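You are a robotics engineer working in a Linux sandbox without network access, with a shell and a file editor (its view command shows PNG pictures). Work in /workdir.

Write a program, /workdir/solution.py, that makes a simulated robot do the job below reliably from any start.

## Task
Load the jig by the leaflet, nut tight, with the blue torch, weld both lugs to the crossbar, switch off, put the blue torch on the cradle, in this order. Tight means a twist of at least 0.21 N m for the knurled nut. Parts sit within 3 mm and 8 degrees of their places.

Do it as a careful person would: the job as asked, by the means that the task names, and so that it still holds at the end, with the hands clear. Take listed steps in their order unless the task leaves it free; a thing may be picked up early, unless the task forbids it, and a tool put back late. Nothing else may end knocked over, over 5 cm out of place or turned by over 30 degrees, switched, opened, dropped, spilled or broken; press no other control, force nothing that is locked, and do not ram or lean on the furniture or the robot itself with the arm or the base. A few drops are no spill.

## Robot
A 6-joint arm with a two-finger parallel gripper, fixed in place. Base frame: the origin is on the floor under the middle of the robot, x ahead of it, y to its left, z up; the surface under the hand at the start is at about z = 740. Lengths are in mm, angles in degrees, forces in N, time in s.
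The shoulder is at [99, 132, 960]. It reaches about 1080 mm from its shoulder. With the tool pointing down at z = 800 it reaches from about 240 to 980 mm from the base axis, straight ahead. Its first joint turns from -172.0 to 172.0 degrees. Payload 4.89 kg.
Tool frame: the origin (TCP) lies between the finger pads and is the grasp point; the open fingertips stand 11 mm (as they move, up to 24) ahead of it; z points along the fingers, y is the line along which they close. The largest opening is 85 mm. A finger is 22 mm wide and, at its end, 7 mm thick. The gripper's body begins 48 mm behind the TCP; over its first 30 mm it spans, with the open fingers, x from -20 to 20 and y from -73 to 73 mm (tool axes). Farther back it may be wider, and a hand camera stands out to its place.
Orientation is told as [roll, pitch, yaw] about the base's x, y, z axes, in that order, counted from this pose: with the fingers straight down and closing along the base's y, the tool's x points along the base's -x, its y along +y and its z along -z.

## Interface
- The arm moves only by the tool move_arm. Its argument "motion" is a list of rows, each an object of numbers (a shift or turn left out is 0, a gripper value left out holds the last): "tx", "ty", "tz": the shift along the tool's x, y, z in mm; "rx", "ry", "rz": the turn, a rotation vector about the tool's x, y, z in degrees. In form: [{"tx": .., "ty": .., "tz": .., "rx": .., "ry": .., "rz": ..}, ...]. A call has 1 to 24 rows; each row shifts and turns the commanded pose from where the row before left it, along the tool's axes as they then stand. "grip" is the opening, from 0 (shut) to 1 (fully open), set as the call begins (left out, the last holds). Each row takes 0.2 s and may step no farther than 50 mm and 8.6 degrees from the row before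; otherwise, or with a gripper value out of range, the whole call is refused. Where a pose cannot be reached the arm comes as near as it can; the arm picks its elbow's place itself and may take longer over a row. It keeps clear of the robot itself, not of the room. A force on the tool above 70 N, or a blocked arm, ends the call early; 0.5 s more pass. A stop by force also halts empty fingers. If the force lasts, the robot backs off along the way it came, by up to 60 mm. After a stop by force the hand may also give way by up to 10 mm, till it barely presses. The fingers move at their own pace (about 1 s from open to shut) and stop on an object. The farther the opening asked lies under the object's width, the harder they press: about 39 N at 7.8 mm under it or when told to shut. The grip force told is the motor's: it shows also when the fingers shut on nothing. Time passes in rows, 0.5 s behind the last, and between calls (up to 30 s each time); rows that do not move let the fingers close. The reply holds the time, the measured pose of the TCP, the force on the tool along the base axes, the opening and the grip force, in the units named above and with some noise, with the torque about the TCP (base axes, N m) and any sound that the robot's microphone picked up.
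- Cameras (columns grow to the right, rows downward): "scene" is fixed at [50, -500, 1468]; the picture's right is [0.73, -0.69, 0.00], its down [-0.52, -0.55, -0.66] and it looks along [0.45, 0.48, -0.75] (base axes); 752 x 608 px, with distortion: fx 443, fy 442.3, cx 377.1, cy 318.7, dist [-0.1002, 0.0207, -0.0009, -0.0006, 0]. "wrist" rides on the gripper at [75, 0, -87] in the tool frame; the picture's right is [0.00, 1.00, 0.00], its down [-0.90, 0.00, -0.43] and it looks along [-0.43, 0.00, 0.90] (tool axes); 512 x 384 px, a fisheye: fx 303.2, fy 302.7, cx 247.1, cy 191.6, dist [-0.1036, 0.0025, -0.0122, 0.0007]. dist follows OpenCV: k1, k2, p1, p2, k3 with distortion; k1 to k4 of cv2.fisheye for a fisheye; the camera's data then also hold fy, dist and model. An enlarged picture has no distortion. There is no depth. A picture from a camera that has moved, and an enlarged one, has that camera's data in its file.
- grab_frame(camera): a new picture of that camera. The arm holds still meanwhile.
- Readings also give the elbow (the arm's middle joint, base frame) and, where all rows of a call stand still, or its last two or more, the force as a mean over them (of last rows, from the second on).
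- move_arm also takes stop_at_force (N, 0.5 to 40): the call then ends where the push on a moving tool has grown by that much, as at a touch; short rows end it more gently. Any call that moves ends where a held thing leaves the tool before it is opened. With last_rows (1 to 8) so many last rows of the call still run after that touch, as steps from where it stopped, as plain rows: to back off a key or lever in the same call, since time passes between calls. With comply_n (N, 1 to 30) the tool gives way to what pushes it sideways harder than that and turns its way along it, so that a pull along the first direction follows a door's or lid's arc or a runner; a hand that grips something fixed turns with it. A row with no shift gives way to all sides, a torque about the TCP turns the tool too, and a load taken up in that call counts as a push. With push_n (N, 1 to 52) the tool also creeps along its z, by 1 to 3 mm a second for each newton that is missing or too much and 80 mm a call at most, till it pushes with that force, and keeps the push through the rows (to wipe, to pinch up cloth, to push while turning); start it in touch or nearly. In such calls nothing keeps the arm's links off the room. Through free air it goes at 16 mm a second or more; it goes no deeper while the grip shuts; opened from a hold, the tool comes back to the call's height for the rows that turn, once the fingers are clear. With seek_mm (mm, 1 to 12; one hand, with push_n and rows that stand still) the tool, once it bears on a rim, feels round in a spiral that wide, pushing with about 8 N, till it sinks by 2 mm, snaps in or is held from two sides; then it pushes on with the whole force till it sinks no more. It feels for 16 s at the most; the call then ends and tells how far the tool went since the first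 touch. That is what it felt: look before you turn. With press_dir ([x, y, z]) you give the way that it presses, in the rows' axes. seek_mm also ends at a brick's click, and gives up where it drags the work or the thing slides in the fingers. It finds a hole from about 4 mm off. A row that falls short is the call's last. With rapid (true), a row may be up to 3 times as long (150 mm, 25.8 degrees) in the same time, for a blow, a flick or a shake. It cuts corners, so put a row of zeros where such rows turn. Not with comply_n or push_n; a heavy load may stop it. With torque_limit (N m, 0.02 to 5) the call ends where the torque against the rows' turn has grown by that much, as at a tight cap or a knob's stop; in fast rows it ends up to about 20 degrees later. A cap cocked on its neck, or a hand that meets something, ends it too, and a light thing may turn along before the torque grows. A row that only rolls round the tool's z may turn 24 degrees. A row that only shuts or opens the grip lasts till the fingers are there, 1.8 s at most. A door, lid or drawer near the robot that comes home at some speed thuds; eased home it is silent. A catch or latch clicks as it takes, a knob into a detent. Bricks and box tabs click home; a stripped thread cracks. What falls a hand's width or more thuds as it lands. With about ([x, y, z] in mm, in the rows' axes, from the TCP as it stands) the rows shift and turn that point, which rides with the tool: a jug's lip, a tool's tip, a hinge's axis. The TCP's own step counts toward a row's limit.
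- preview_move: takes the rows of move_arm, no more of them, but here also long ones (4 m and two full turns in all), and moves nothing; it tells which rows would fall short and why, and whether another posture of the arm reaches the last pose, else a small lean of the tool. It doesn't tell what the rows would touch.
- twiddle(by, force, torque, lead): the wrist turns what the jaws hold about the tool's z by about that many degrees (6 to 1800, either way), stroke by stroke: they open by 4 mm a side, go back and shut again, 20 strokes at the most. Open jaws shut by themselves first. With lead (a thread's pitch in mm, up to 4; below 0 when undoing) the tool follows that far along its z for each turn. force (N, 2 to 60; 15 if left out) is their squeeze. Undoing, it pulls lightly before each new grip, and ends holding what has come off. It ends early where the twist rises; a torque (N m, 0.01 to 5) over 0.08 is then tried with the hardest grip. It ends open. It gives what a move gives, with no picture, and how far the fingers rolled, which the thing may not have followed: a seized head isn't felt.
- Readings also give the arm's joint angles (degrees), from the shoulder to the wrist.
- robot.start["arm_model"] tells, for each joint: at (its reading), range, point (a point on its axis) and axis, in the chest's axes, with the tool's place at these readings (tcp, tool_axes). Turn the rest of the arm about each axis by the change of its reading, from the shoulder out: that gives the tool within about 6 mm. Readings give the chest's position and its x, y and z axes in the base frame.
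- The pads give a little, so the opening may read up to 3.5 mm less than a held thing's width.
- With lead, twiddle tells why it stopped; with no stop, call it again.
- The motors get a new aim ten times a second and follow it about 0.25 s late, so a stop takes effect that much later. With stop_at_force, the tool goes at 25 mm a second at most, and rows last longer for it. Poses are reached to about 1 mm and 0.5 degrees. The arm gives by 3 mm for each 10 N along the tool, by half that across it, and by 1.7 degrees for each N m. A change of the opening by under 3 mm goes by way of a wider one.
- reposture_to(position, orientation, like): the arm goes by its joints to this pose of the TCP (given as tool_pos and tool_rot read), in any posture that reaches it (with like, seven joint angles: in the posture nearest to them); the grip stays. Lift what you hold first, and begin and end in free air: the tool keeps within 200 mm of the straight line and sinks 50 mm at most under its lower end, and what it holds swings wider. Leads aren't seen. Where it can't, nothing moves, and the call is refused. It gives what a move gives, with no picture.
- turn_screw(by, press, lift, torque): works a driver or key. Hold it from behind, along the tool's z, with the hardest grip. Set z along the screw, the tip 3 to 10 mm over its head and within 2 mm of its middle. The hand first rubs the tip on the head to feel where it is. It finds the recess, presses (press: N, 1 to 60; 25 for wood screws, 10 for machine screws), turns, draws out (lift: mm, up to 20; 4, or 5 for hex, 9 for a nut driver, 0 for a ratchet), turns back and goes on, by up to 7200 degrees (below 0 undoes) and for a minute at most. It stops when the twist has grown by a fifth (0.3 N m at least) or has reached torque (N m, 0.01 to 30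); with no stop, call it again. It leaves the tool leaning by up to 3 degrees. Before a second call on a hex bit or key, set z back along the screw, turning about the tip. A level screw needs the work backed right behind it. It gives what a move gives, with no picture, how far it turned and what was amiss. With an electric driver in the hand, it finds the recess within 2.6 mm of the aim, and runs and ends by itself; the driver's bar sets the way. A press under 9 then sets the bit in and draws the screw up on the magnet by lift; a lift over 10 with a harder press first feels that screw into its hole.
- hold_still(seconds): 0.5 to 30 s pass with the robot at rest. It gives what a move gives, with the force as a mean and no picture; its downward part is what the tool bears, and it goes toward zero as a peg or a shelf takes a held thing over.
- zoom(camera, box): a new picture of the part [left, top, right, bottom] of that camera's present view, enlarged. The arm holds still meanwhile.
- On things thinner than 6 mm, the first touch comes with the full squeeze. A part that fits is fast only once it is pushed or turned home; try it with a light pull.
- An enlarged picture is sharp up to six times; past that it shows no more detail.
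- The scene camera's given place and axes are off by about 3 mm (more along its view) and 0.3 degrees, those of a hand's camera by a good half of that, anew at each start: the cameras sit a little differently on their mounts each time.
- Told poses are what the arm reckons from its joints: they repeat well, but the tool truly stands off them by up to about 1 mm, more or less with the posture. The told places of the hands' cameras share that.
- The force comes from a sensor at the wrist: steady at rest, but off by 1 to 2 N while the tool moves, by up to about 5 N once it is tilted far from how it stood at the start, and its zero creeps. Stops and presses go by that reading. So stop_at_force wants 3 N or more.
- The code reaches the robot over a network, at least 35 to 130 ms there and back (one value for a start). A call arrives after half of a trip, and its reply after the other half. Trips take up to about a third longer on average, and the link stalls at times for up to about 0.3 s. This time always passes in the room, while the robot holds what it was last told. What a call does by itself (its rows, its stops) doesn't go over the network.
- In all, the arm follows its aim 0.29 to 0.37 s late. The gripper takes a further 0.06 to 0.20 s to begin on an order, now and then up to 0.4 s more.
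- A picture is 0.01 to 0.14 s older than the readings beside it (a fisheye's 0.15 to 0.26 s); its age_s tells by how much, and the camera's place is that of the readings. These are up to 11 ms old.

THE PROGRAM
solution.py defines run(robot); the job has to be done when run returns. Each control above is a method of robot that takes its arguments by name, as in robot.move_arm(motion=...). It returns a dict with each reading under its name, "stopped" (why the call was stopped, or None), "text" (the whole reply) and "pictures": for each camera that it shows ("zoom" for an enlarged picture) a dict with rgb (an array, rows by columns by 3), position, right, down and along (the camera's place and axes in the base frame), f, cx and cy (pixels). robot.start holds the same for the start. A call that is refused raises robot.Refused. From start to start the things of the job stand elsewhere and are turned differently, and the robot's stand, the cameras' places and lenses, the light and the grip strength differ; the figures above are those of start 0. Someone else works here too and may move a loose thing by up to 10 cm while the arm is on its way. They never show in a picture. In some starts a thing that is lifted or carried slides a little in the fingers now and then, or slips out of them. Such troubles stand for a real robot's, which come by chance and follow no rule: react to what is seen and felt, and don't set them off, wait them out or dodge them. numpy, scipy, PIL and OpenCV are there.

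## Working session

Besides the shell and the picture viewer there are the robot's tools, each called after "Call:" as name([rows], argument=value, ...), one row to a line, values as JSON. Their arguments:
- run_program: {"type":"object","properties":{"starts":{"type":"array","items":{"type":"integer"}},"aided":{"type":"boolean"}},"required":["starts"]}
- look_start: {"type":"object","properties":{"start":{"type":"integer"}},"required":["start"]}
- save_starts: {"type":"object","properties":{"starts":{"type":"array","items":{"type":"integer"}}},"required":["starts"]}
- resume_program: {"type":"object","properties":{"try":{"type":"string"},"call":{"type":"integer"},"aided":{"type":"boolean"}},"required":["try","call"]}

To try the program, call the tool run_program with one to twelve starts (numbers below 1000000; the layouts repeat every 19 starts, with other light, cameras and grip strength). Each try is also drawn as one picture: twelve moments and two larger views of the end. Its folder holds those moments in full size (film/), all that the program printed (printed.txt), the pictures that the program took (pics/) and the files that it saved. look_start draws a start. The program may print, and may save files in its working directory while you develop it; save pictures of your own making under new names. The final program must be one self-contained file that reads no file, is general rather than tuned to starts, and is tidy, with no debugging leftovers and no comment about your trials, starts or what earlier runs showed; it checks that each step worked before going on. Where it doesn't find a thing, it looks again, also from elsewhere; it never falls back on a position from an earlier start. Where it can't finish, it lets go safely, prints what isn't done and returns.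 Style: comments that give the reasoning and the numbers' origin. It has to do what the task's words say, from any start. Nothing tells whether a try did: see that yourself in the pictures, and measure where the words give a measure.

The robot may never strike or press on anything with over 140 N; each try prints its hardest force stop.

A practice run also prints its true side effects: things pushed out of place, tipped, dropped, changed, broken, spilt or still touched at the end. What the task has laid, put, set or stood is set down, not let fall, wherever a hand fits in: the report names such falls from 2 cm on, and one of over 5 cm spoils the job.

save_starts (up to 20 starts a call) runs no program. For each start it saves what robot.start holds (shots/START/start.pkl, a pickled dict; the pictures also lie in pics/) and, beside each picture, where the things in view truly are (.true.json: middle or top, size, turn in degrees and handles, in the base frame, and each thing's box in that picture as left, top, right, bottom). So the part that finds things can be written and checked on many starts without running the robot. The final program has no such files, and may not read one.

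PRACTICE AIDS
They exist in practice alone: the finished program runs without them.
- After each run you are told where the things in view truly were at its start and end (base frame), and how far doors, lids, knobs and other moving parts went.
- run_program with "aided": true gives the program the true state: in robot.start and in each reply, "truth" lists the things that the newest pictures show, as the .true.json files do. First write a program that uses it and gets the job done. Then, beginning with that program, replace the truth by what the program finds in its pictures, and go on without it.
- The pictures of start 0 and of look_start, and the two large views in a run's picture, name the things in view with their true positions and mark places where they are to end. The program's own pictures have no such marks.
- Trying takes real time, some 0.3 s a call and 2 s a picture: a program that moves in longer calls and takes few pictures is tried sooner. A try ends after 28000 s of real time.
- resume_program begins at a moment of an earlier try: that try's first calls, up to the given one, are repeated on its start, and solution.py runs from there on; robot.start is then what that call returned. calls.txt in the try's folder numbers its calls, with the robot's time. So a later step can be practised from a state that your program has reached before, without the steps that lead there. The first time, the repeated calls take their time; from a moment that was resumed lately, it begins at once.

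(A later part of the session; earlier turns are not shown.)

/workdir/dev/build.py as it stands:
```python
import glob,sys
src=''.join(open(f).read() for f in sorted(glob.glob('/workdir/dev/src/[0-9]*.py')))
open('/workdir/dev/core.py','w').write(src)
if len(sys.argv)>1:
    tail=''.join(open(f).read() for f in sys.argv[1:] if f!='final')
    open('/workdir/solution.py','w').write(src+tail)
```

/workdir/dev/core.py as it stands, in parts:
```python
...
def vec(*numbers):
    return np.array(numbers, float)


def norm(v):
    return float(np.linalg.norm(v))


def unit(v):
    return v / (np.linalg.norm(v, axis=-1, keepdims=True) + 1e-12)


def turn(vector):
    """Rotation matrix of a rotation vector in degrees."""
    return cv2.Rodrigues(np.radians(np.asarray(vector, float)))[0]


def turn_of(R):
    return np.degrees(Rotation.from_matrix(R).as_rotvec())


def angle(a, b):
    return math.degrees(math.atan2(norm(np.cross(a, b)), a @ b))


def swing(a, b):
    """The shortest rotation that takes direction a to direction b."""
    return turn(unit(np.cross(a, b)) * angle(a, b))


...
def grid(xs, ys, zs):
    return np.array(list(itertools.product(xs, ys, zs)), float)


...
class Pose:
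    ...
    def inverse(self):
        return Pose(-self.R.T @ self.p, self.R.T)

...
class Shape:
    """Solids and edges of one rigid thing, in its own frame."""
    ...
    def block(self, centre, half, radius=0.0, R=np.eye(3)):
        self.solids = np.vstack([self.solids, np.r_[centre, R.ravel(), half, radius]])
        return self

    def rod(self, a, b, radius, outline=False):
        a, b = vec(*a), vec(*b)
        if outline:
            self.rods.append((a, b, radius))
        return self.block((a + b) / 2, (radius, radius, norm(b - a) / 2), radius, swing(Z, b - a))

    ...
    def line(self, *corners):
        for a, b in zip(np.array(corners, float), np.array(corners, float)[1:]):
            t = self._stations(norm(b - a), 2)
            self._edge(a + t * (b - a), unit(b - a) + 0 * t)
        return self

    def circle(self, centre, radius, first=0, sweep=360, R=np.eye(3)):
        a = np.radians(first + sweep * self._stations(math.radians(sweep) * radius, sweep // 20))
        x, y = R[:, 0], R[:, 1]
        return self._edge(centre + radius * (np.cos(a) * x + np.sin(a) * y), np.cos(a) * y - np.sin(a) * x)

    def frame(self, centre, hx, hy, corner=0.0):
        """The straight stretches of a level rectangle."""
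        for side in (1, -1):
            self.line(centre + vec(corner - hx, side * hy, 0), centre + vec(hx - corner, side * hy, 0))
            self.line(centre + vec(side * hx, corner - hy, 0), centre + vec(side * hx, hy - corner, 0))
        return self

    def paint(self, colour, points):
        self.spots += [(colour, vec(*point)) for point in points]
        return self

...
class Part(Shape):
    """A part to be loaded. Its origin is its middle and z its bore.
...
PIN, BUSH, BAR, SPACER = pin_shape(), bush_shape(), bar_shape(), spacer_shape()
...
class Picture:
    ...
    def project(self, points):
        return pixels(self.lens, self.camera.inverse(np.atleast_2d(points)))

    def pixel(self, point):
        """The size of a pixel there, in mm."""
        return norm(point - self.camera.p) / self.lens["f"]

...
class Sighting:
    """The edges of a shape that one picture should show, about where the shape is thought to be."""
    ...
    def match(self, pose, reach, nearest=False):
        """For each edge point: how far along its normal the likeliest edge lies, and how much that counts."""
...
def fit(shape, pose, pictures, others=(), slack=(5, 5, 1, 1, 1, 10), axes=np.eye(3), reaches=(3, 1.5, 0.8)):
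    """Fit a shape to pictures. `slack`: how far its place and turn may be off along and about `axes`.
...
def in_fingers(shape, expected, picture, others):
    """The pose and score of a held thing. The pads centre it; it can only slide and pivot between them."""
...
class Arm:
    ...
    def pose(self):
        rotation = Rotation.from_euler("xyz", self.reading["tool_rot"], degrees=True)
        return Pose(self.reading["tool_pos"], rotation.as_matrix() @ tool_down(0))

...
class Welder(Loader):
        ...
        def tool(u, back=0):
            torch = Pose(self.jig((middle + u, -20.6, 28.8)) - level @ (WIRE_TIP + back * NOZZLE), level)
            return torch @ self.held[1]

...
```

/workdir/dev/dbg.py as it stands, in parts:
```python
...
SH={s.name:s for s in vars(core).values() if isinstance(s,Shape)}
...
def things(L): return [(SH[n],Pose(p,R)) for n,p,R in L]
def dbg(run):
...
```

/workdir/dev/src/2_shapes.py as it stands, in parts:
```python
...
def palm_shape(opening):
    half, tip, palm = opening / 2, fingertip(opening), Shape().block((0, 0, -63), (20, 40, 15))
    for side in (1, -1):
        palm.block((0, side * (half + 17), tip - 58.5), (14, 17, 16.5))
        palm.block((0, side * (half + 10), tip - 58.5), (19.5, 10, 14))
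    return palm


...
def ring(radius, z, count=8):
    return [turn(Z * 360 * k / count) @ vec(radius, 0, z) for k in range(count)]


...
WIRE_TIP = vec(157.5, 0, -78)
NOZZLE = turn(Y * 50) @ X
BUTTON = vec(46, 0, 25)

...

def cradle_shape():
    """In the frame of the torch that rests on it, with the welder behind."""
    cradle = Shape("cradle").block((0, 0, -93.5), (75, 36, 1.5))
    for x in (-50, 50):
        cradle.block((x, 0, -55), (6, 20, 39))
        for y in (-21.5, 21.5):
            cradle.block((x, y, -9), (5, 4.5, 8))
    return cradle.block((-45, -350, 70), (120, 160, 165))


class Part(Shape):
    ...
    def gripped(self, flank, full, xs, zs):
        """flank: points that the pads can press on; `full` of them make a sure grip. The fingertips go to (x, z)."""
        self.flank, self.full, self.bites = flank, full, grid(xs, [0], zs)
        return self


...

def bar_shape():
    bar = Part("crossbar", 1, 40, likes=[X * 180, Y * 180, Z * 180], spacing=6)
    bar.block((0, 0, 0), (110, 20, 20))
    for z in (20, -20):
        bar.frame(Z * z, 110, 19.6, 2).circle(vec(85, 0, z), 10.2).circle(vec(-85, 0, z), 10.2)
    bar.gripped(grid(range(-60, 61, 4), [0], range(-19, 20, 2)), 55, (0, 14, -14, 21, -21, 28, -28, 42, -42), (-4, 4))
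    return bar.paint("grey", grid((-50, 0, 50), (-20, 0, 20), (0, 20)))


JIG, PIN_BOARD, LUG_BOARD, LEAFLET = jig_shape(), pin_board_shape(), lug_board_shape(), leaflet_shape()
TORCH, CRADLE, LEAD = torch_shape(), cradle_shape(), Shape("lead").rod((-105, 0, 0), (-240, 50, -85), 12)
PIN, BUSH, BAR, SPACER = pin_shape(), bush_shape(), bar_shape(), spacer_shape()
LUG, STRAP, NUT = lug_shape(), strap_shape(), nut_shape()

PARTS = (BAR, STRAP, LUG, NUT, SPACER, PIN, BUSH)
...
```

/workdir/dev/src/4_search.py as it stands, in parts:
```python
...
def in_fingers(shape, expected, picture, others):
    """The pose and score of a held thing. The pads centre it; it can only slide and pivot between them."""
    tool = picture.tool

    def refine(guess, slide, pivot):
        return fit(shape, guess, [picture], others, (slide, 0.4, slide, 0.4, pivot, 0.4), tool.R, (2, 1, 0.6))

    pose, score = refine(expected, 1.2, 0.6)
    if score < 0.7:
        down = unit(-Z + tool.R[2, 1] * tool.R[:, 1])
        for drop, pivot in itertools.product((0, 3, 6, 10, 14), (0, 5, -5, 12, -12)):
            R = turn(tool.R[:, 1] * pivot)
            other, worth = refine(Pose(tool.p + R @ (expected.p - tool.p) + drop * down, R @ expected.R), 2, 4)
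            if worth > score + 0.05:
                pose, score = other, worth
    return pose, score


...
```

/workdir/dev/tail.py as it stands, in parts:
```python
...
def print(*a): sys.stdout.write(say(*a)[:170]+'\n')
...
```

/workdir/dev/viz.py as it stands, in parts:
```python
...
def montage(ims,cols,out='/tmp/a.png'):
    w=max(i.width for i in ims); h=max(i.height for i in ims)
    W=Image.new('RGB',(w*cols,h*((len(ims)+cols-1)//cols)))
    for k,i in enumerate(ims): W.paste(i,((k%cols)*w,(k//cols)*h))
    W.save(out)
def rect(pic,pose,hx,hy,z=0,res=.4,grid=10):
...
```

View /tmp/a.png

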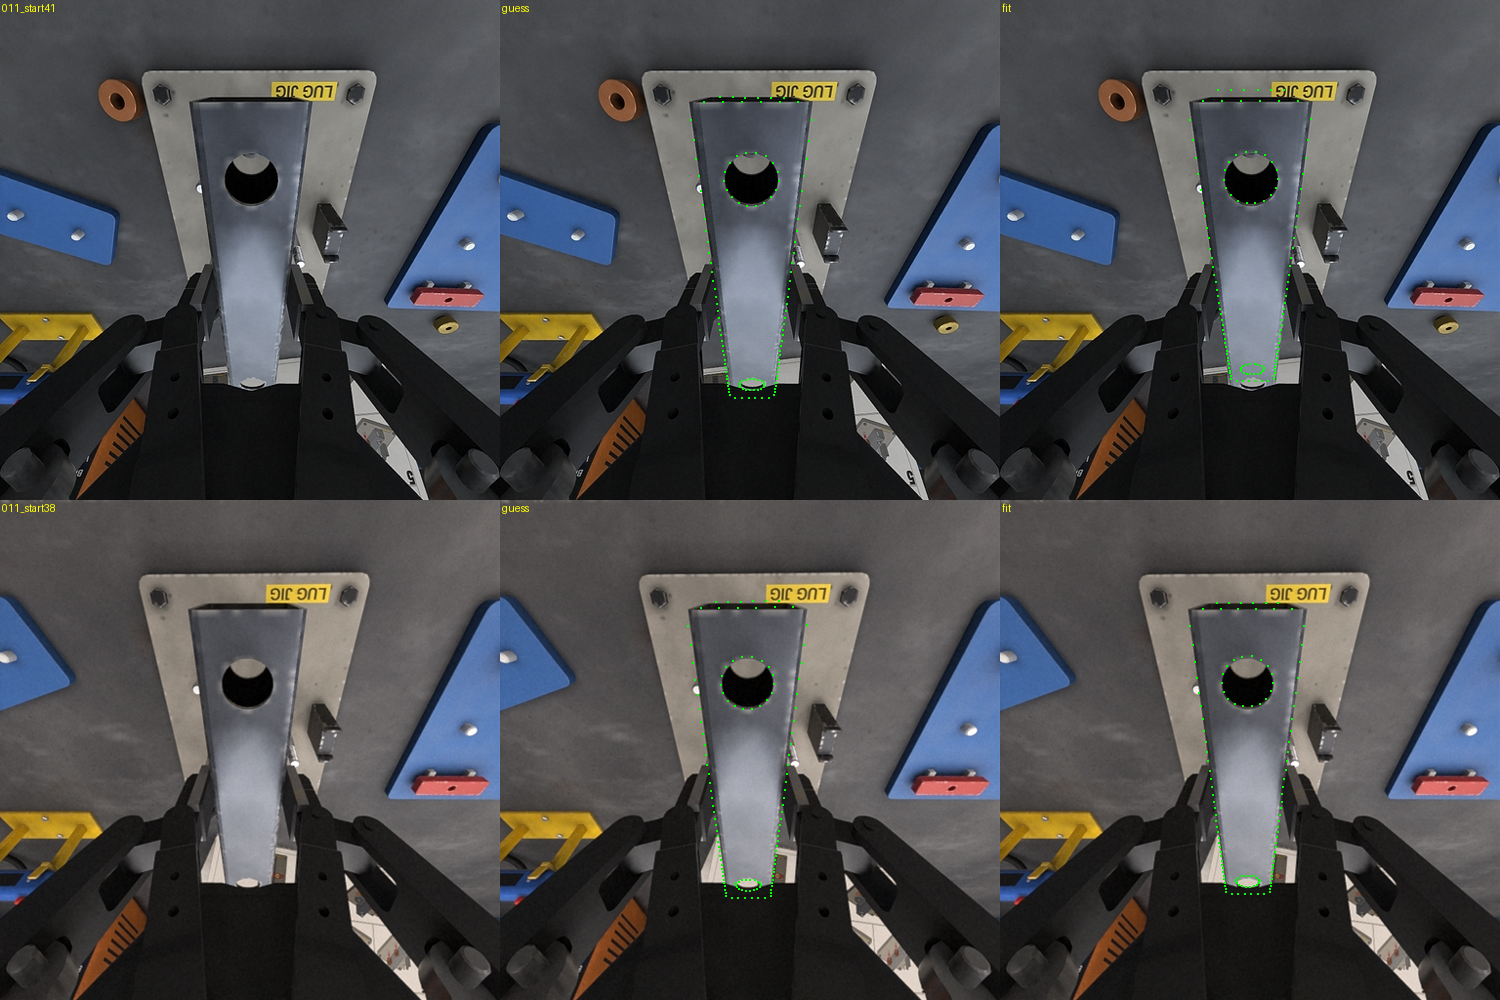

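```bash
cd /workdir && cat > /tmp/v3.py <<'E'
import sys; sys.path.insert(0,'/workdir/dev')
from dbg import *
E=[]
for s in (38,40,41,43,52,53,54,55,56):
    D=dbg('011_start%d'%s)
    for e in D['pics']:
        if e['shape']=='crossbar': e['P']=e['load'](); E.append(e)
def mk(r,h,L=110,w=20):
    bar=Part("crossbar",1,40,likes=[X*180,Y*180,Z*180],spacing=5)
    bar.block((0,0,0),(20,20,110),r,turn(Y*90))
    for _,y,z in grid([0],(r-w,w-r),(r-w,w-r)): bar.rods.append((vec(-110,y,z),vec(110,y,z),r))
    for x,_,z in grid((-1,1),[0],(-20,20)):
        bar.line((L*x,r-20,z),(L*x,20-r,z)).circle(vec(85*x,0,z),h)
    return bar
def ev(bar):
    out={}
    for e in E:
        o=things(e['others'])
        if e['tag']=='hand':
            g=Pose(*e['guess']); t=e['P'][0].tool
            p,sc=fit(bar,g,e['P'],o,(2,.4,2,.4,1,.4),t.R,(2,1,.6)); d=np.r_[t.R.T@(p.p-g.p),t.R.T@turn_of(p.R@g.R.T)]
        else:
            g=Pose(*e['pose']) if e['tag']=='exam' else Pose(*e['guess'])
            p,sc=fit(bar,g,e['P'],o,(3,3,3,1,1,3)); d=np.r_[p.p-g.p,turn_of(p.R@g.R.T)]
        out.setdefault(e['tag'],[]).append(np.r_[d,sc])
    return ' '.join('%s z%.1f±%.1f s%.2f/%.2f'%(k,np.mean(v,0)[2],np.std(v,0)[2],np.mean(v,0)[6],np.min(v,0)[6]) for k,v in out.items())
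print('old',ev(BAR))
for r,h in ((2,10.2),(3,10.2),(4,10.2),(5,10.2),(3,10.5),(4,10.5),(4,10)): print(r,h,ev(mk(r,h)))
E
OMP_NUM_THREADS=1 python3 /tmp/v3.py
```

```text
old exam z-0.8±0.4 s0.70/0.56 hand z1.6±0.6 s0.69/0.58 seat z-0.7±0.3 s0.70/0.65
2 10.2 exam z-0.3±0.6 s0.56/0.40 hand z1.8±0.7 s0.69/0.60 seat z-0.8±0.7 s0.57/0.51
3 10.2 exam z-0.3±0.6 s0.60/0.44 hand z1.3±0.5 s0.70/0.61 seat z-0.4±0.3 s0.58/0.52
4 10.2 exam z-0.2±0.8 s0.58/0.45 hand z0.7±0.4 s0.71/0.63 seat z-0.2±0.4 s0.58/0.50
5 10.2 exam z-0.3±0.8 s0.57/0.47 hand z0.7±0.6 s0.74/0.66 seat z0.0±0.5 s0.57/0.49
3 10.5 exam z-0.3±0.7 s0.58/0.42 hand z1.2±0.6 s0.66/0.59 seat z-0.3±0.3 s0.57/0.51
4 10.5 exam z-0.2±1.0 s0.56/0.45 hand z0.8±0.5 s0.68/0.59 seat z-0.1±0.4 s0.57/0.50
4 10 exam z-0.3±0.6 s0.59/0.47 hand z0.8±0.4 s0.72/0.61 seat z-0.3±0.4 s0.58/0.50
```

```bash
cd /workdir && cat > /tmp/v4.py <<'E'
exec(open('/tmp/v3.py').read().split("print('old'")[0])
ims=[]
bar=mk(4.5,10)
for e in [e for e in E if e['tag']=='exam'][:3]+[e for e in E if e['tag']=='seat'][:1]:
    g=Pose(*e['pose']); o=things(e['others'])
    p,sc=fit(bar,g,e['P'],o,(3,3,.1,1,1,3))
    for pic in e['P']:
        ims.append(rect(pic,p@Pose((85,0,0)),35,30,20,.2,5))
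montage(ims,4)
E
OMP_NUM_THREADS=1 python3 /tmp/v4.py
```

```text
(no output)
```

View /tmp/a.png

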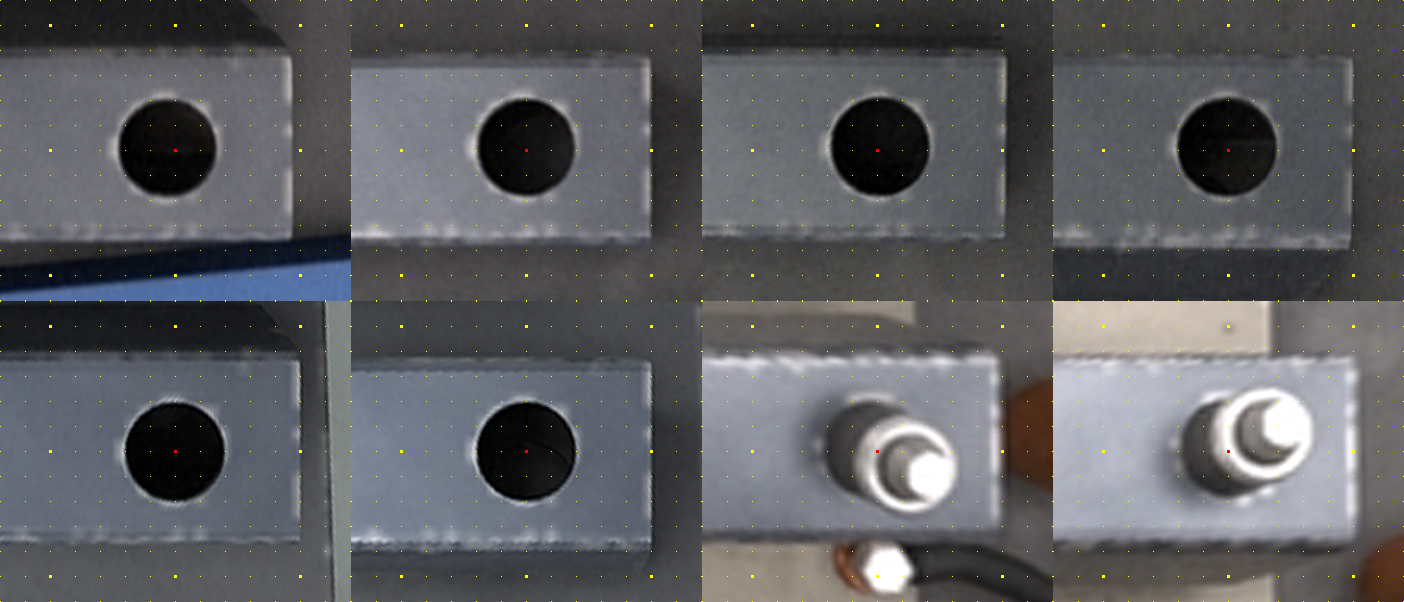

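```bash
cd /workdir && cat > /tmp/v5.py <<'E'
exec(open('/tmp/v3.py').read().split("print('old'")[0])
def mk(y,zz,h,sp=10,L=110):
    bar=Part("crossbar",1,40,likes=[X*180,Y*180,Z*180],spacing=sp)
    bar.block((0,0,0),(20,20,110),4.5,turn(Y*90))
    for _,a,b in grid([0],(-y,y),(-zz,zz)): bar.line((-110,a,b),(110,a,b))
    bar.spacing=3
    for x,_,z in grid((-1,1),[0],(-20,20)):
        bar.line((L*x,-16,z),(L*x,16,z)).circle(vec(85*x,0,z),h)
    return bar
for a in ((18.7,18.7,10),(19,19,10),(19.3,18.5,10),(18.5,19.3,10),(19,19,10.2),(19,19,9.8),(19,19,10,10,109.7),(19,19,10,10,110.3),(19,19,10,6)): print(a,ev(mk(*a)))
E
OMP_NUM_THREADS=1 python3 /tmp/v5.py
```

```text
(18.7, 18.7, 10) exam z-0.6±0.3 s0.87/0.80 hand z0.7±0.6 s0.77/0.67 seat z0.8±0.3 s0.82/0.78
(19, 19, 10) exam z-0.7±0.3 s0.86/0.79 hand z0.7±0.6 s0.79/0.68 seat z0.3±0.3 s0.78/0.75
(19.3, 18.5, 10) exam z-0.6±0.4 s0.84/0.77 hand z0.6±0.5 s0.77/0.64 seat z0.1±0.3 s0.73/0.70
(18.5, 19.3, 10) exam z-0.5±0.4 s0.85/0.81 hand z0.8±0.6 s0.76/0.64 seat z0.5±0.3 s0.80/0.77
(19, 19, 10.2) exam z-0.6±0.3 s0.82/0.73 hand z0.8±0.4 s0.77/0.69 seat z0.4±0.3 s0.77/0.75
(19, 19, 9.8) exam z-0.6±0.4 s0.87/0.79 hand z0.6±0.7 s0.79/0.68 seat z0.1±0.3 s0.78/0.76
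(19, 19, 10, 10, 109.7) exam z-0.5±0.4 s0.85/0.78 hand z0.5±0.4 s0.77/0.63 seat z0.3±0.4 s0.77/0.67
(19, 19, 10, 10, 110.3) exam z-0.9±0.3 s0.86/0.80 hand z0.9±0.7 s0.79/0.68 seat z-0.0±0.4 s0.78/0.75
(19, 19, 10, 6) exam z-0.8±0.4 s0.83/0.73 hand z0.6±0.7 s0.78/0.69 seat z0.3±0.4 s0.78/0.73
```

```bash
cd /workdir && python3 - <<'E'
import re
f='dev/src/2_shapes.py'; s=open(f).read()
old=s[s.index('def bar_shape():'):s.index('JIG, PIN_BOARD, LUG_BOARD, LEAFLET =')]
new='''def bar_shape():
    """A square tube. Its rounded long edges look fuzzy, so they count for less than its holes and ends."""
    bar = Part("crossbar", 1, 40, likes=[X * 180, Y * 180, Z * 180], spacing=10)
    bar.block((0, 0, 0), (20, 20, 110), 4.5, turn(Y * 90))
    for _, y, z in grid([0], (-18.9, 18.9), (-18.9, 18.9)):
        bar.line((-110, y, z), (110, y, z))
    bar.spacing = 3
    for end, _, z in grid((-1, 1), [0], (-20, 20)):
        bar.line((110 * end, -16, z), (110 * end, 16, z)).circle(vec(85 * end, 0, z), 10)
    bar.gripped(grid(range(-60, 61, 4), [0], range(-19, 20, 2)), 55, (0, 14, -14, 21, -21, 28, -28, 42, -42), (-4, 4))
    return bar.paint("grey", grid((-50, 0, 50), (-20, 0, 20), (0, 20)))


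'''
s=s.replace(old,new).replace('Shape().block((0, 0, -63), (20, 40, 15))','Shape().block((0, 0, -63), (22, 40, 15))')
open(f,'w').write(s)
E
python3 dev/build.py; cat > /tmp/v6.py <<'E'
import sys; sys.path.insert(0,'/workdir/dev')
from dbg import *
rng=np.random.default_rng(0)
for s in (40,55,43,41,52):
    D=dbg('011_start%d'%s)
    for e in [e for e in D['pics'] if e['shape']=='torch' and e['tag']=='hand'][:2]:
        pic=e['load']()[0]; true=Pose(*e['guess']); t=pic.tool; o=things(e['others']); out=[]
        for drop,piv in ((0,0),(5,0),(5,4),(5,-2),(3,2),(8,6),(0,3)):
            R=turn(t.R[:,1]*-piv); ex=Pose(t.p+R@(true.p+Z*drop-t.p),R@true.R)
            p,sc=in_fingers(TORCH,ex,pic,o)
            d=true.inverse(p(WIRE_TIP))-WIRE_TIP
            out.append('(%.1f %.1f|%.2f)'%(d@NOZZLE,d@(turn(Y*50)@Z),sc))
        print(s,'%.0f'%angle(t.axis,-Z),*out)
E
OMP_NUM_THREADS=1 python3 /tmp/v6.py
```

```text
40 20 (-0.7 0.2|0.78) (-2.1 2.0|0.72) (-0.4 -1.2|0.78) (-2.0 2.5|0.79) (0.2 -3.6|0.73) (-0.2 -1.1|0.76) (-0.3 -1.0|0.77)
40 20 (-0.1 -0.4|0.78) (-1.5 1.8|0.71) (-0.8 -0.3|0.76) (-2.4 3.3|0.77) (0.6 -4.5|0.71) (0.3 -2.4|0.78) (-0.0 -1.9|0.79)
55 0 (-0.2 0.5|0.79) (-0.8 1.3|0.80) (-1.5 1.8|0.79) (-1.4 1.9|0.79) (-0.1 1.5|0.83) (-0.8 1.2|0.81) (-0.5 1.0|0.81)
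55 1 (-0.1 0.3|0.78) (-1.1 1.0|0.76) (-0.0 0.4|0.80) (-1.3 1.6|0.76) (-0.5 0.8|0.79) (-1.1 1.0|0.76) (-0.5 0.7|0.79)
43 10 (-0.5 0.8|0.78) (-3.9 1.6|0.71) (-1.7 1.8|0.81) (-1.6 1.8|0.81) (-2.2 1.5|0.80) (-1.8 1.7|0.81) (-1.2 1.8|0.80)
43 10 (-0.4 0.7|0.79) (-3.4 1.3|0.70) (-0.6 1.4|0.83) (-1.3 1.3|0.79) (-0.7 1.5|0.83) (-0.4 1.3|0.83) (-0.7 1.4|0.82)
41 20 (-0.5 0.9|0.77) (-1.3 1.1|0.75) (-1.1 1.2|0.75) (-1.0 1.2|0.76) (0.6 1.3|0.79) (-1.4 1.1|0.74) (-0.3 1.2|0.78)
41 20 (-0.0 0.3|0.77) (-0.7 0.4|0.76) (0.4 0.5|0.77) (-0.6 0.5|0.77) (-1.4 0.3|0.75) (-0.8 0.4|0.76) (0.2 0.5|0.77)
52 20 (0.5 0.7|0.79) (-2.0 1.8|0.75) (-1.9 1.8|0.76) (-1.8 1.8|0.76) (0.5 0.8|0.78) (0.0 0.8|0.77) (-1.2 2.0|0.78)
52 20 (0.0 0.5|0.76) (0.5 0.6|0.77) (0.5 0.6|0.77) (-0.5 0.9|0.74) (-0.0 0.5|0.76) (0.6 0.5|0.78) (0.3 0.8|0.76)
```

```bash
cd /workdir && cat >> dev/viz.py <<'E'
def matched(pic,shape,pose,others=(),box=None,size=600):
    H,W=pic.rgb.shape[:2]; box=box or (0,0,W,H); k=size/(box[3]-box[1]); A=np.array([[k,0,-k*box[0]],[0,k,-k*box[1]]])
    im=Image.fromarray(cv2.warpAffine(pic.rgb,A,(int(k*(box[2]-box[0])),size),flags=cv2.INTER_CUBIC)); d=ImageDraw.Draw(im)
    s=Sighting(pic,shape,pose,others); tol=max(.5,.8*pic.pixel(pose.p)); off,w,_=s.match(pose,2*tol,True); g=np.sqrt(w)*np.clip(2-abs(off)/tol,0,1)
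    for (u,v),q in zip(pic.project(pose(s.points))@A[:,:2].T+A[:,2],g): d.ellipse([u-1.2,v-1.2,u+1.2,v+1.2],fill=(0,255,0) if q>.6 else (255,0,255))
    return im
E
cat > /tmp/v7.py <<'E'
import sys; sys.path.insert(0,'/workdir/dev')
from dbg import *
ims=[]
for s in (40,55,43,41):
    D=dbg('011_start%d'%s)
    e=[e for e in D['pics'] if e['shape']=='torch' and e['tag']=='hand'][0]
    pic=e['load']()[0]; H,W=pic.rgb.shape[:2]; print(H,W)
    ims.append(matched(pic,TORCH,Pose(*e['guess']),things(e['others']),(W*.33,0,W*.67,H*.8),850))
montage(ims,4)
E
OMP_NUM_THREADS=1 python3 /tmp/v7.py
```

```text
512 512
512 512
512 512
512 512
```

View /tmp/a.png

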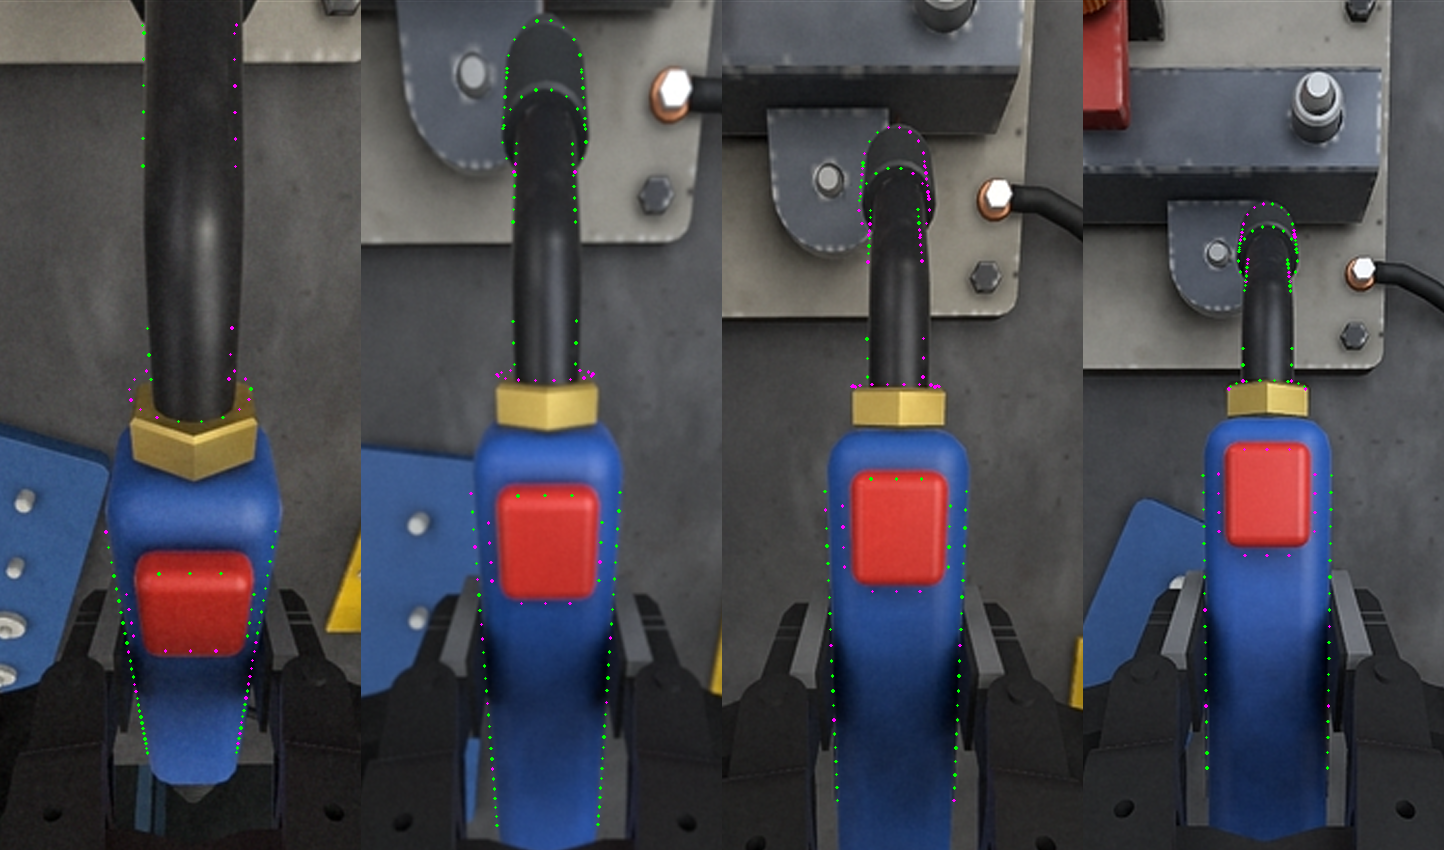

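```bash
cd /workdir && cat > /tmp/v8.py <<'E'
import sys; sys.path.insert(0,'/workdir/dev')
from dbg import *
E=[]
for s in (38,40,41,43,52,53,55):
    D=dbg('011_start%d'%s)
    h=[e for e in D['pics'] if e['shape']=='torch' and e['tag']=='hand']; c=[e for e in D['pics'] if e['tag']=='torch']
    for e in [h[0],h[-1],c[0]]+([h[1]] if s in (40,55,43) else []): e['P']=e['load'](); e['s']=s; E.append(e)
P0=dict(bx=46,bl=10,bw=8,bt=25,br=2,c0=65.5,c1=73,cr=9.8,hx=65,hr=6,nr=6,n0=62,n1=32,nz=9,hw=15,hh=16,hc=8)
def mk(bx,bl,bw,bt,br,c0,c1,cr,hx,hr,nr,n0,n1,nz,hw,hh,hc):
    t=Shape("torch",4).block((0,0,0),(hh,hw,62),hc,turn(Y*90))
    for _,y,z in grid([0],(hc-hw,hw-hc),(hc-hh,hh-hc)): t.rods.append((vec(-54,y,z),vec(54,y,z),hc))
    t.spacing=2
    t.rod((hx-hr,-6,hh-hr),(hx-hr,6,hh-hr),hr,True)
    t.block((bx,0,bt-6),(bl-.3,bw-.3,5),br)
    for s in (1,-1):
        t.rod((bx+s*(bl-br),br-bw,bt-br),(bx+s*(bl-br),bw-br,bt-br),br,True).rod((bx-bl+br,s*(bw-br),bt-br),(bx+bl-br,s*(bw-br),bt-br),br,True)
    t.frame(vec(bx,0,hh),bl,bw,br+1)
    hexa=[turn(X*60*k)@vec(0,0,cr) for k in range(7)]
    for x in (c0,c1): t.line(*[h+X*x for h in hexa])
    for h in hexa[:6]: t.line(h+X*c0,h+X*c1)
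    t.rod((62,0,0),(c1,0,0),cr*.87)
    t.rod((c1+1,0,0),(85,0,0),nr,True).rod((85,0,0),(94,0,-2),5.5)
    for back,front,radius in ((92,n0,nr),(n0,n1,nz),(16,8,2.3)): t.rod(WIRE_TIP-back*NOZZLE,WIRE_TIP-front*NOZZLE,radius,True)
    for back in (n0,n1): t.circle(WIRE_TIP-back*NOZZLE,nz,R=swing(Z,NOZZLE))
    t.rod(WIRE_TIP-32*NOZZLE,WIRE_TIP-16*NOZZLE,6).rod((-65,0,0),(-105,0,0),11)
    return t
def one(t,e):
    if e['tag']=='hand': return fit(t,Pose(*e['guess']),e['P'],(),(1,.5,1,.4,.6,.4),e['P'][0].tool.R,(1.5,.7))
    return fit(t,Pose(*e['pose']),e['P'],(),(1,1,1,1,.6,.6),reaches=(1.5,.8))
def ev(t):
    r=[one(t,e)[1] for e in E]; return np.mean(r)
if __name__=='__main__':
    print(ev(TORCH)); best=ev(mk(**P0)); print(best,flush=True)
    for step in (.8,.4):
        for k in P0:
            for d in (step,-step):
                moved=False
                while True:
                    Q=dict(P0); Q[k]+=d; v=ev(mk(**Q))
                    if v>best+.0005: best,P0,moved=v,Q,True
                    else: break
                if moved: break
        print(round(best,3),{k:round(v,1) for k,v in P0.items()},flush=True)
E
time OMP_NUM_THREADS=1 python3 /tmp/v8.py
```

```text
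0.7745493112917502
0.7328381838639162
0.823 {'bx': 47.6, 'bl': 10, 'bw': 8.8, 'bt': 25, 'br': 5.2, 'c0': 65.5, 'c1': 72.2, 'cr': 11.4, 'hx': 65, 'hr': 6, 'nr': 6, 'n0': 62, 'n1': 32.8, 'nz': 9, 'hw': 15, 'hh': 15.2, 'hc': 8}
0.829 {'bx': 47.6, 'bl': 10, 'bw': 9.2, 'bt': 25.4, 'br': 5.2, 'c0': 65.5, 'c1': 72.2, 'cr': 11.0, 'hx': 65, 'hr': 6, 'nr': 6.4, 'n0': 62, 'n1': 32.8, 'nz': 9, 'hw': 15, 'hh': 15.2, 'hc': 8}
real	2m23.849s
user	2m16.746s
sys	0m6.276s
```

```bash
cd /workdir && cat > /tmp/v9.py <<'E'
import sys; sys.path.insert(0,'/workdir/dev')
from dbg import *
C=[]
for s in (40,55,43,41):
    D=dbg('011_start%d'%s)
    e=[e for e in D['pics'] if e['shape']=='torch' and e['tag']=='hand'][0]
    pic=e['load']()[0]; C.append((Pose(*e['guess']).inverse@pic.camera,pic.lens))
def ray(i,u,v):
    cam,l=C[i]; k=850/409.6; x=(u-361*i)/k+512*.33; y=v/k
    return cam.p,cam.R@vec((x-l['cx'])/l['f'],(y-l['cy'])/l.get('fy',l['f']),1)
def at(i,u,v,z): p,d=ray(i,u,v); return (p+d*(z-p[2])/d[2]).round(1)
def tri(L):
    A=[];b=[]
    for i,u,v in L:
        p,d=ray(i,u,v); d=unit(d); M=np.eye(3)-np.outer(d,d); A.append(M); b.append(M@p)
    x=np.linalg.lstsq(np.vstack(A),np.concatenate(b),rcond=None)[0]; return x.round(1),[round(norm(M@x-c),1) for M,c in zip(A,b)]
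print([c[0].p.round(0) for c in C])
print('ridge front',tri([(0,194,446),(1,548,389),(2,901,390),(3,1268,382)]))
print('ridge rear',tri([(0,194,478),(1,548,431),(2,901,427),(3,1268,415)]))
print('collar side',[at(i,u,v,5)[1] for i,u,v in ((0,131,430),(0,257,430),(1,497,405),(1,598,405),(2,853,405),(2,945,405),(3,1228,400),(3,1308,400))])
print('button rear',tri([(0,194,657),(1,548,600),(2,901,585),(3,1268,547)]))
print('button front',[(at(i,u,v,16)[0],at(i,u,v,23)[0]) for i,u,v in ((0,194,551),(1,548,485),(2,901,471),(3,1268,443))])
print('button side',[at(i,u,v,23)[1] for i,u,v in ((0,137,580),(0,253,580),(1,497,510),(1,599,510),(2,851,500),(2,947,500),(3,1225,480),(3,1309,480))])
print('handle front',[at(i,u,v,10)[0] for i,u,v in ((2,901,430),(3,1268,419))])
print('handle side',[at(i,u,v,9)[1] for i,u,v in ((0,107,515),(0,282,515),(1,474,470),(1,622,470),(2,828,470),(2,969,470),(3,1205,460),(3,1331,460))])
print('neck side',[at(i,u,v,0)[1] for i,u,v in ((0,145,250),(0,243,250),(1,513,330),(1,580,330),(2,869,350),(2,931,350),(3,1242,350),(3,1294,350))])
E
OMP_NUM_THREADS=1 python3 /tmp/v9.py | sed 's/np.float64//g; s/array//g'
```

```text
[([110.,  -0.,  68.]), ([85., -1., 98.]), ([ 69.,   1., 107.]), ([ 49.,  -1., 120.])]
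ridge front (([72.4, -0.6, 13.5]), [0.1, 0.3, 0.4, 0.4])
ridge rear (([65.3, -0.6, 12. ]), [0.1, 0.3, 0.4, 0.4])
collar side [(9.2), (-10.4), (9.3), (-10.2), (8.9), (-10.4), (9.4), (-9.7)]
button rear (([37.4, -0.5, 25.9]), [0.1, 0.1, 0.3, 0.3])
button front [((53.6), (61.2)), ((56.0), (58.5)), ((57.2), (58.1)), ((58.8), (58.1))]
button side [(8.0), (-9.4), (8.2), (-9.3), (8.2), (-9.2), (8.5), (-8.6)]
handle front [(64.7), (64.8)]
handle side [(14.3), (-15.6), (14.0), (-15.0), (14.1), (-15.3), (14.5), (-14.8)]
neck side [(5.6), (-6.8), (6.0), (-6.7), (5.6), (-7.6), (6.2), (-6.5)]
```

```bash
cd /workdir && cat > /tmp/v10.py <<'E'
exec(open('/tmp/v8.py').read().split("P0=dict")[0])
def mk(bt=26,cz=.8,cr=11.2,hh=16,hw=14.8,nr=6.3,dz=0,bx=47.9):
    t=Shape("torch",4).block((0,0,0),(16,14.8,62),8,turn(Y*90))
    for _,y,z in grid([0],(8-hw,hw-8),(8-hh,hh-8)): t.rods.append((vec(-54,y,z),vec(54,y,z),8))
    t.spacing=2
    t.rod((59,-6,10),(59,6,10),6,True)
    t.block((bx,0,bt-6),(10,8.4,5),2)
    B=vec(bx,0,bt-2)
    for s in (1,-1):
        t.rod(B+(8.4*s,-6.7,0),B+(8.4*s,6.7,0),2,True).rod(B+(-8.4,6.7*s,0),B+(8.4,6.7*s,0),2,True)
    t.frame(vec(bx,0,hh),10.4,8.7,3)
    hexa=np.array([turn(X*60*k)@vec(0,0,cr)+Z*cz for k in range(7)])
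    t.line(*(hexa+X*65.5)).line(*(hexa+X*72.7))
    for h in hexa[:6]: t.line(h+X*65.5,h+X*72.7)
    t.rod((62,0,cz),(72.7,0,cz),cr*.87)
    t.rod((74,0,0),(85,0,0),nr,True).rod((85,0,0),(94,0,-2),5.5)
    W=WIRE_TIP+Z*dz
    for back,front,radius in ((92,62,nr),(62,32,9),(16,8,2.3)): t.rod(W-back*NOZZLE,W-front*NOZZLE,radius,True)
    for back in (62,32): t.circle(W-back*NOZZLE,9,R=swing(Z,NOZZLE))
    t.rod(W-32*NOZZLE,W-16*NOZZLE,6).rod((-65,0,0),(-105,0,0),11)
    return t
def one(t,e):
    if e['tag']=='hand': g=Pose(*e['guess']); p,s=fit(t,g,e['P'],(),(1,.5,1,.4,.6,.4),e['P'][0].tool.R,(1.5,.7))
    else: g=Pose(*e['pose']); p,s=fit(t,g,e['P'],(),(1,1,1,1,.6,.6),reaches=(1.5,.8))
    q=g.inverse@p
    return np.r_[s,q.p[[0,2]],turn_of(q.R)[1]]
def ev(t):
    return [np.mean([one(t,e) for e in E if e['tag']==k],0).round(2) for k in ('hand','torch')]
if __name__=='__main__':
  print('old',*ev(TORCH))
  for kw in ({},dict(bt=25),dict(cz=0),dict(cz=1.5),dict(hh=17),dict(dz=1),dict(dz=-1),dict(cr=10.8),dict(hw=14.5),dict(bx=47.4)): print(kw,*ev(mk(**kw)))
  t=mk(); ims=[]
  for s in (40,55,43,41):
    e=[e for e in E if e['s']==s][0]; pic=e['P'][0]; H,W=pic.rgb.shape[:2]
    p=fit(t,Pose(*e['guess']),e['P'],(),(1,.5,1,.4,.6,.4),e['P'][0].tool.R,(1.5,.7))[0]
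    ims.append(matched(pic,t,p,(),(W*.33,0,W*.67,H*.7),750))
  montage(ims,4)
E
time OMP_NUM_THREADS=1 python3 /tmp/v10.py
```

```text
old [ 0.77 -0.17 -0.04 -0.19] [ 0.78  0.01 -0.01  0.02]
{} [ 0.78 -0.23  0.17 -0.14] [ 0.74 -0.11  0.02 -0.03]
{'bt': 25} [ 0.78 -0.21  0.19 -0.14] [ 0.74 -0.1   0.03 -0.  ]
{'cz': 0} [ 0.78 -0.26  0.19 -0.16] [ 0.74 -0.12  0.04 -0.03]
{'cz': 1.5} [ 0.78 -0.2   0.16 -0.13] [ 0.72 -0.07  0.01 -0.02]
{'hh': 17} [ 0.78 -0.24 -0.02 -0.18] [ 0.74 -0.09 -0.08 -0.03]
{'dz': 1} [ 0.78 -0.28  0.11 -0.03] [ 0.74 -0.18 -0.02  0.14]
{'dz': -1} [ 0.78 -0.16  0.24 -0.26] [ 0.73 -0.03  0.09 -0.19]
{'cr': 10.8} [ 0.78 -0.22  0.21 -0.16] [ 0.74 -0.1   0.03 -0.03]
{'hw': 14.5} [ 0.77 -0.3   0.33 -0.15] [ 0.73 -0.08  0.04 -0.02]
{'bx': 47.4} [ 0.78 -0.19  0.14 -0.13] [ 0.74 -0.08  0.01 -0.01]
real	0m22.922s
user	0m21.721s
sys	0m1.055s
```

View /tmp/a.png

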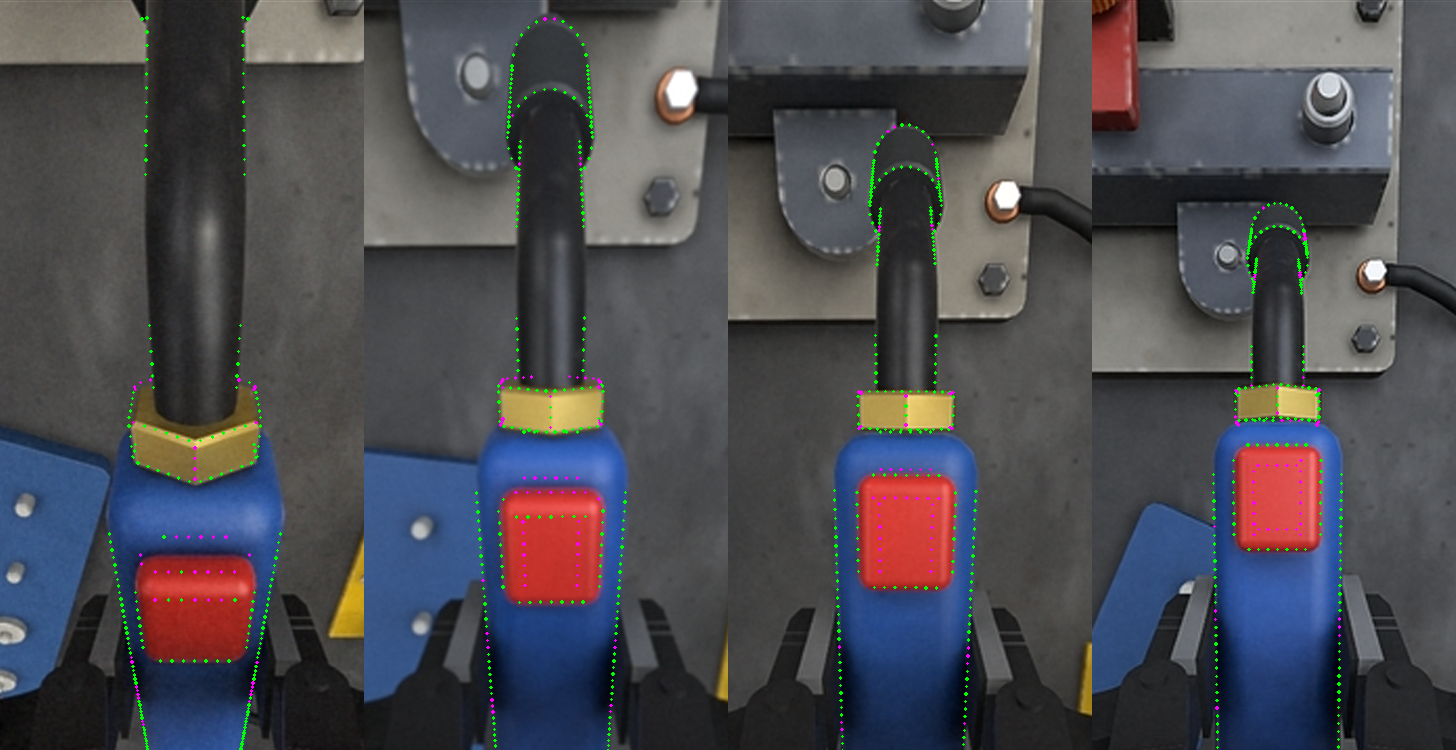

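```bash
cd /workdir && python3 - <<'E'
f='dev/src/2_shapes.py'; s=open(f).read()
old=s[s.index('BUTTON = vec(46'):s.index('def cradle_shape')]
new='''BUTTON = vec(48, 0, 26)


def torch_shape():
    """Origin in the middle of the handle; x toward the nozzle, z toward the button."""
    torch = Shape("torch", 3).block((0, 0, 0), (16, 15, 64), 8, turn(Y * 90)).rod((-65, 0, 0), (-105, 0, 0), 11)
    for _, y, z in grid([0], (-6.8, 6.8), (-8, 8)):
        torch.rods.append((vec(-54, y, z), vec(54, y, z), 8))
    corners = BUTTON + np.array([(7.4, 5.7, -3), (-7.4, 5.7, -3), (-7.4, -5.7, -3), (7.4, -5.7, -3)])
    for a, b in zip(corners, np.roll(corners, 1, 0)):
        torch.rod(a, b, 3, True)
    torch.block(BUTTON - 3 * Z, (8, 6.3, 3))
    for x in (65.5, 72.7):  # the hexagon of the collar
        torch.line(*[turn(X * 60 * k) @ vec(x, 0, 11.2) + 0.5 * Z for k in range(7)])
    torch.rod((62, 0, 0), (72.7, 0, 0), 9.7).rod((74, 0, 0), (85, 0, 0), 6.3, True).rod((85, 0, 0), (94, 0, -2), 5.5)
    for back, front, radius in ((92, 62, 6.3), (62, 32, 9), (16, 8, 2.3)):
        torch.rod(WIRE_TIP - back * NOZZLE, WIRE_TIP - front * NOZZLE, radius, True)
    for back in (62, 32):
        torch.circle(WIRE_TIP - back * NOZZLE, 9, R=swing(Z, NOZZLE))
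    torch.rod(WIRE_TIP - 32 * NOZZLE, WIRE_TIP - 16 * NOZZLE, 6)
    return torch.paint("blue", grid(range(-50, 30, 15), [0], [16])).paint("red", BUTTON + ring(5, 0, 4))


'''
open(f,'w').write(s.replace(old,new))
f='dev/src/4_search.py'; s=open(f).read()
s=s.replace('''    if score < 0.7:
        down''','''    if score < 0.8:
        down''')
open(f,'w').write(s)
E
python3 dev/build.py; OMP_NUM_THREADS=1 python3 /tmp/v6.py; cat > /tmp/v11.py <<'E'
import sys,time; sys.path.insert(0,'/workdir/dev')
from dbg import *
for run in sorted(glob.glob('/workdir/runs/01[012]_*/dbg.pkl')):
    run=run.split('/')[-2]; D=dbg(run); out=[]
    if run[:3]=='012': continue
    for e in D['pics']:
        if e['tag']=='hand' and e['shape'] in ('torch','crossbar'):
            pic=e['load']()[0]; g=Pose(*e['guess']); p,s=in_fingers(SH[e['shape']],g,pic,things(e['others']))
            out.append('%s %.1f %.1f %.2f|'%(e['shape'][0],norm(p.p-g.p),(pic.tool.R.T@turn_of(p.R@g.R.T))[1],s))
    print(run,*out)
E
OMP_NUM_THREADS=1 python3 /tmp/v11.py
```

```text
40 20 (-0.6 0.2|0.87) (-1.4 0.7|0.84) (-0.3 -2.1|0.85) (-0.3 -1.9|0.86) (-0.1 -3.7|0.84) (-0.3 -2.3|0.85) (0.8 -6.7|0.83)
40 20 (-0.1 -0.2|0.86) (0.2 -1.5|0.86) (0.4 -2.9|0.85) (0.3 -2.6|0.86) (0.5 -4.2|0.82) (0.5 -4.0|0.83) (1.2 -6.8|0.81)
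55 0 (-0.3 0.5|0.88) (-1.2 1.0|0.86) (-0.9 0.9|0.87) (-0.9 1.0|0.87) (-1.0 1.0|0.87) (-1.1 0.7|0.84) (-0.7 1.1|0.89)
55 1 (-0.4 0.6|0.88) (-1.0 0.5|0.85) (-0.7 0.5|0.87) (-1.1 1.1|0.85) (-0.8 0.5|0.86) (-1.0 0.4|0.84) (-0.5 0.7|0.88)
43 10 (-0.4 0.9|0.85) (-2.3 1.3|0.83) (-1.6 1.0|0.85) (-1.9 2.3|0.85) (-1.4 -0.8|0.83) (-1.7 0.8|0.86) (-0.0 -0.8|0.80)
43 10 (-0.0 0.5|0.85) (-2.0 1.0|0.79) (-1.7 0.2|0.81) (0.1 0.5|0.84) (-1.2 -1.0|0.81) (-1.5 0.3|0.83) (-0.2 0.5|0.84)
41 20 (-0.3 0.7|0.87) (-2.6 0.9|0.82) (-2.2 0.2|0.85) (-2.0 1.3|0.84) (-1.5 0.7|0.86) (-2.1 0.6|0.84) (0.0 0.3|0.87)
41 20 (-0.1 0.3|0.86) (-2.3 0.7|0.81) (-1.8 -0.2|0.83) (-1.6 0.8|0.83) (-1.1 -1.5|0.81) (-1.6 -0.0|0.84) (0.0 -0.2|0.87)
52 20 (-1.0 1.1|0.82) (-2.1 1.7|0.83) (-3.0 1.6|0.81) (-3.0 2.0|0.79) (-2.4 1.5|0.82) (-3.1 1.5|0.81) (-1.2 1.7|0.82)
52 20 (-1.3 0.4|0.83) (-3.8 0.8|0.79) (-3.6 0.4|0.80) (-3.5 0.5|0.81) (-2.8 0.8|0.82) (-2.5 0.9|0.83) (-1.4 0.2|0.84)
010_start20 c 1.0 0.2 0.77| t 0.6 0.5 0.83| t 0.4 -0.0 0.82| t 0.4 -0.1 0.88| t 1.4 2.6 0.85|
010_start25 c 0.9 -0.0 0.80|
010_start31 c 0.4 0.2 0.90| t 0.9 0.1 0.85| t 1.1 0.3 0.84| t 1.2 0.3 0.89| t 1.0 -0.1 0.88|
011_start38 c 1.1 0.1 0.70| t 0.9 -0.2 0.84| t 0.3 0.0 0.83| t 4.9 3.7 0.87| t 0.7 0.4 0.87|
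011_start40 c 0.7 0.1 0.70| t 1.1 -0.2 0.87| t 0.6 -0.2 0.86| t 0.7 -0.2 0.86| t 1.6 0.1 0.86|
011_start41 c 0.7 0.0 0.69| t 0.2 0.2 0.87| t 0.3 0.0 0.86| t 0.3 -0.1 0.89| t 0.5 0.1 0.89|
011_start43 c 0.6 -0.1 0.90| t 0.3 0.3 0.85| t 0.2 0.1 0.85| t 0.4 -0.0 0.85| t 1.0 0.4 0.90|
011_start52 c 0.5 -0.3 0.72| t 0.6 0.4 0.82| t 1.0 0.3 0.83| t 1.3 0.2 0.86| t 0.6 0.5 0.85|
011_start53 c 0.4 0.1 0.93| t 1.0 0.5 0.84| t 1.1 0.4 0.85| t 1.2 0.4 0.87| t 1.7 0.5 0.83|
011_start54 c 0.8 -0.1 0.83| t 0.5 0.5 0.85| t 1.0 0.4 0.84| t 1.1 0.4 0.84| t 0.6 0.1 0.86|
011_start55 c 0.9 0.0 0.76| t 0.2 0.2 0.88| t 0.2 0.2 0.88| t 0.3 0.1 0.87| t 0.6 0.3 0.85|
011_start56 c 0.3 0.1 0.89| t 0.4 0.4 0.85| t 0.5 0.3 0.87| t 0.3 0.1 0.90| t 0.7 0.3 0.88|
```

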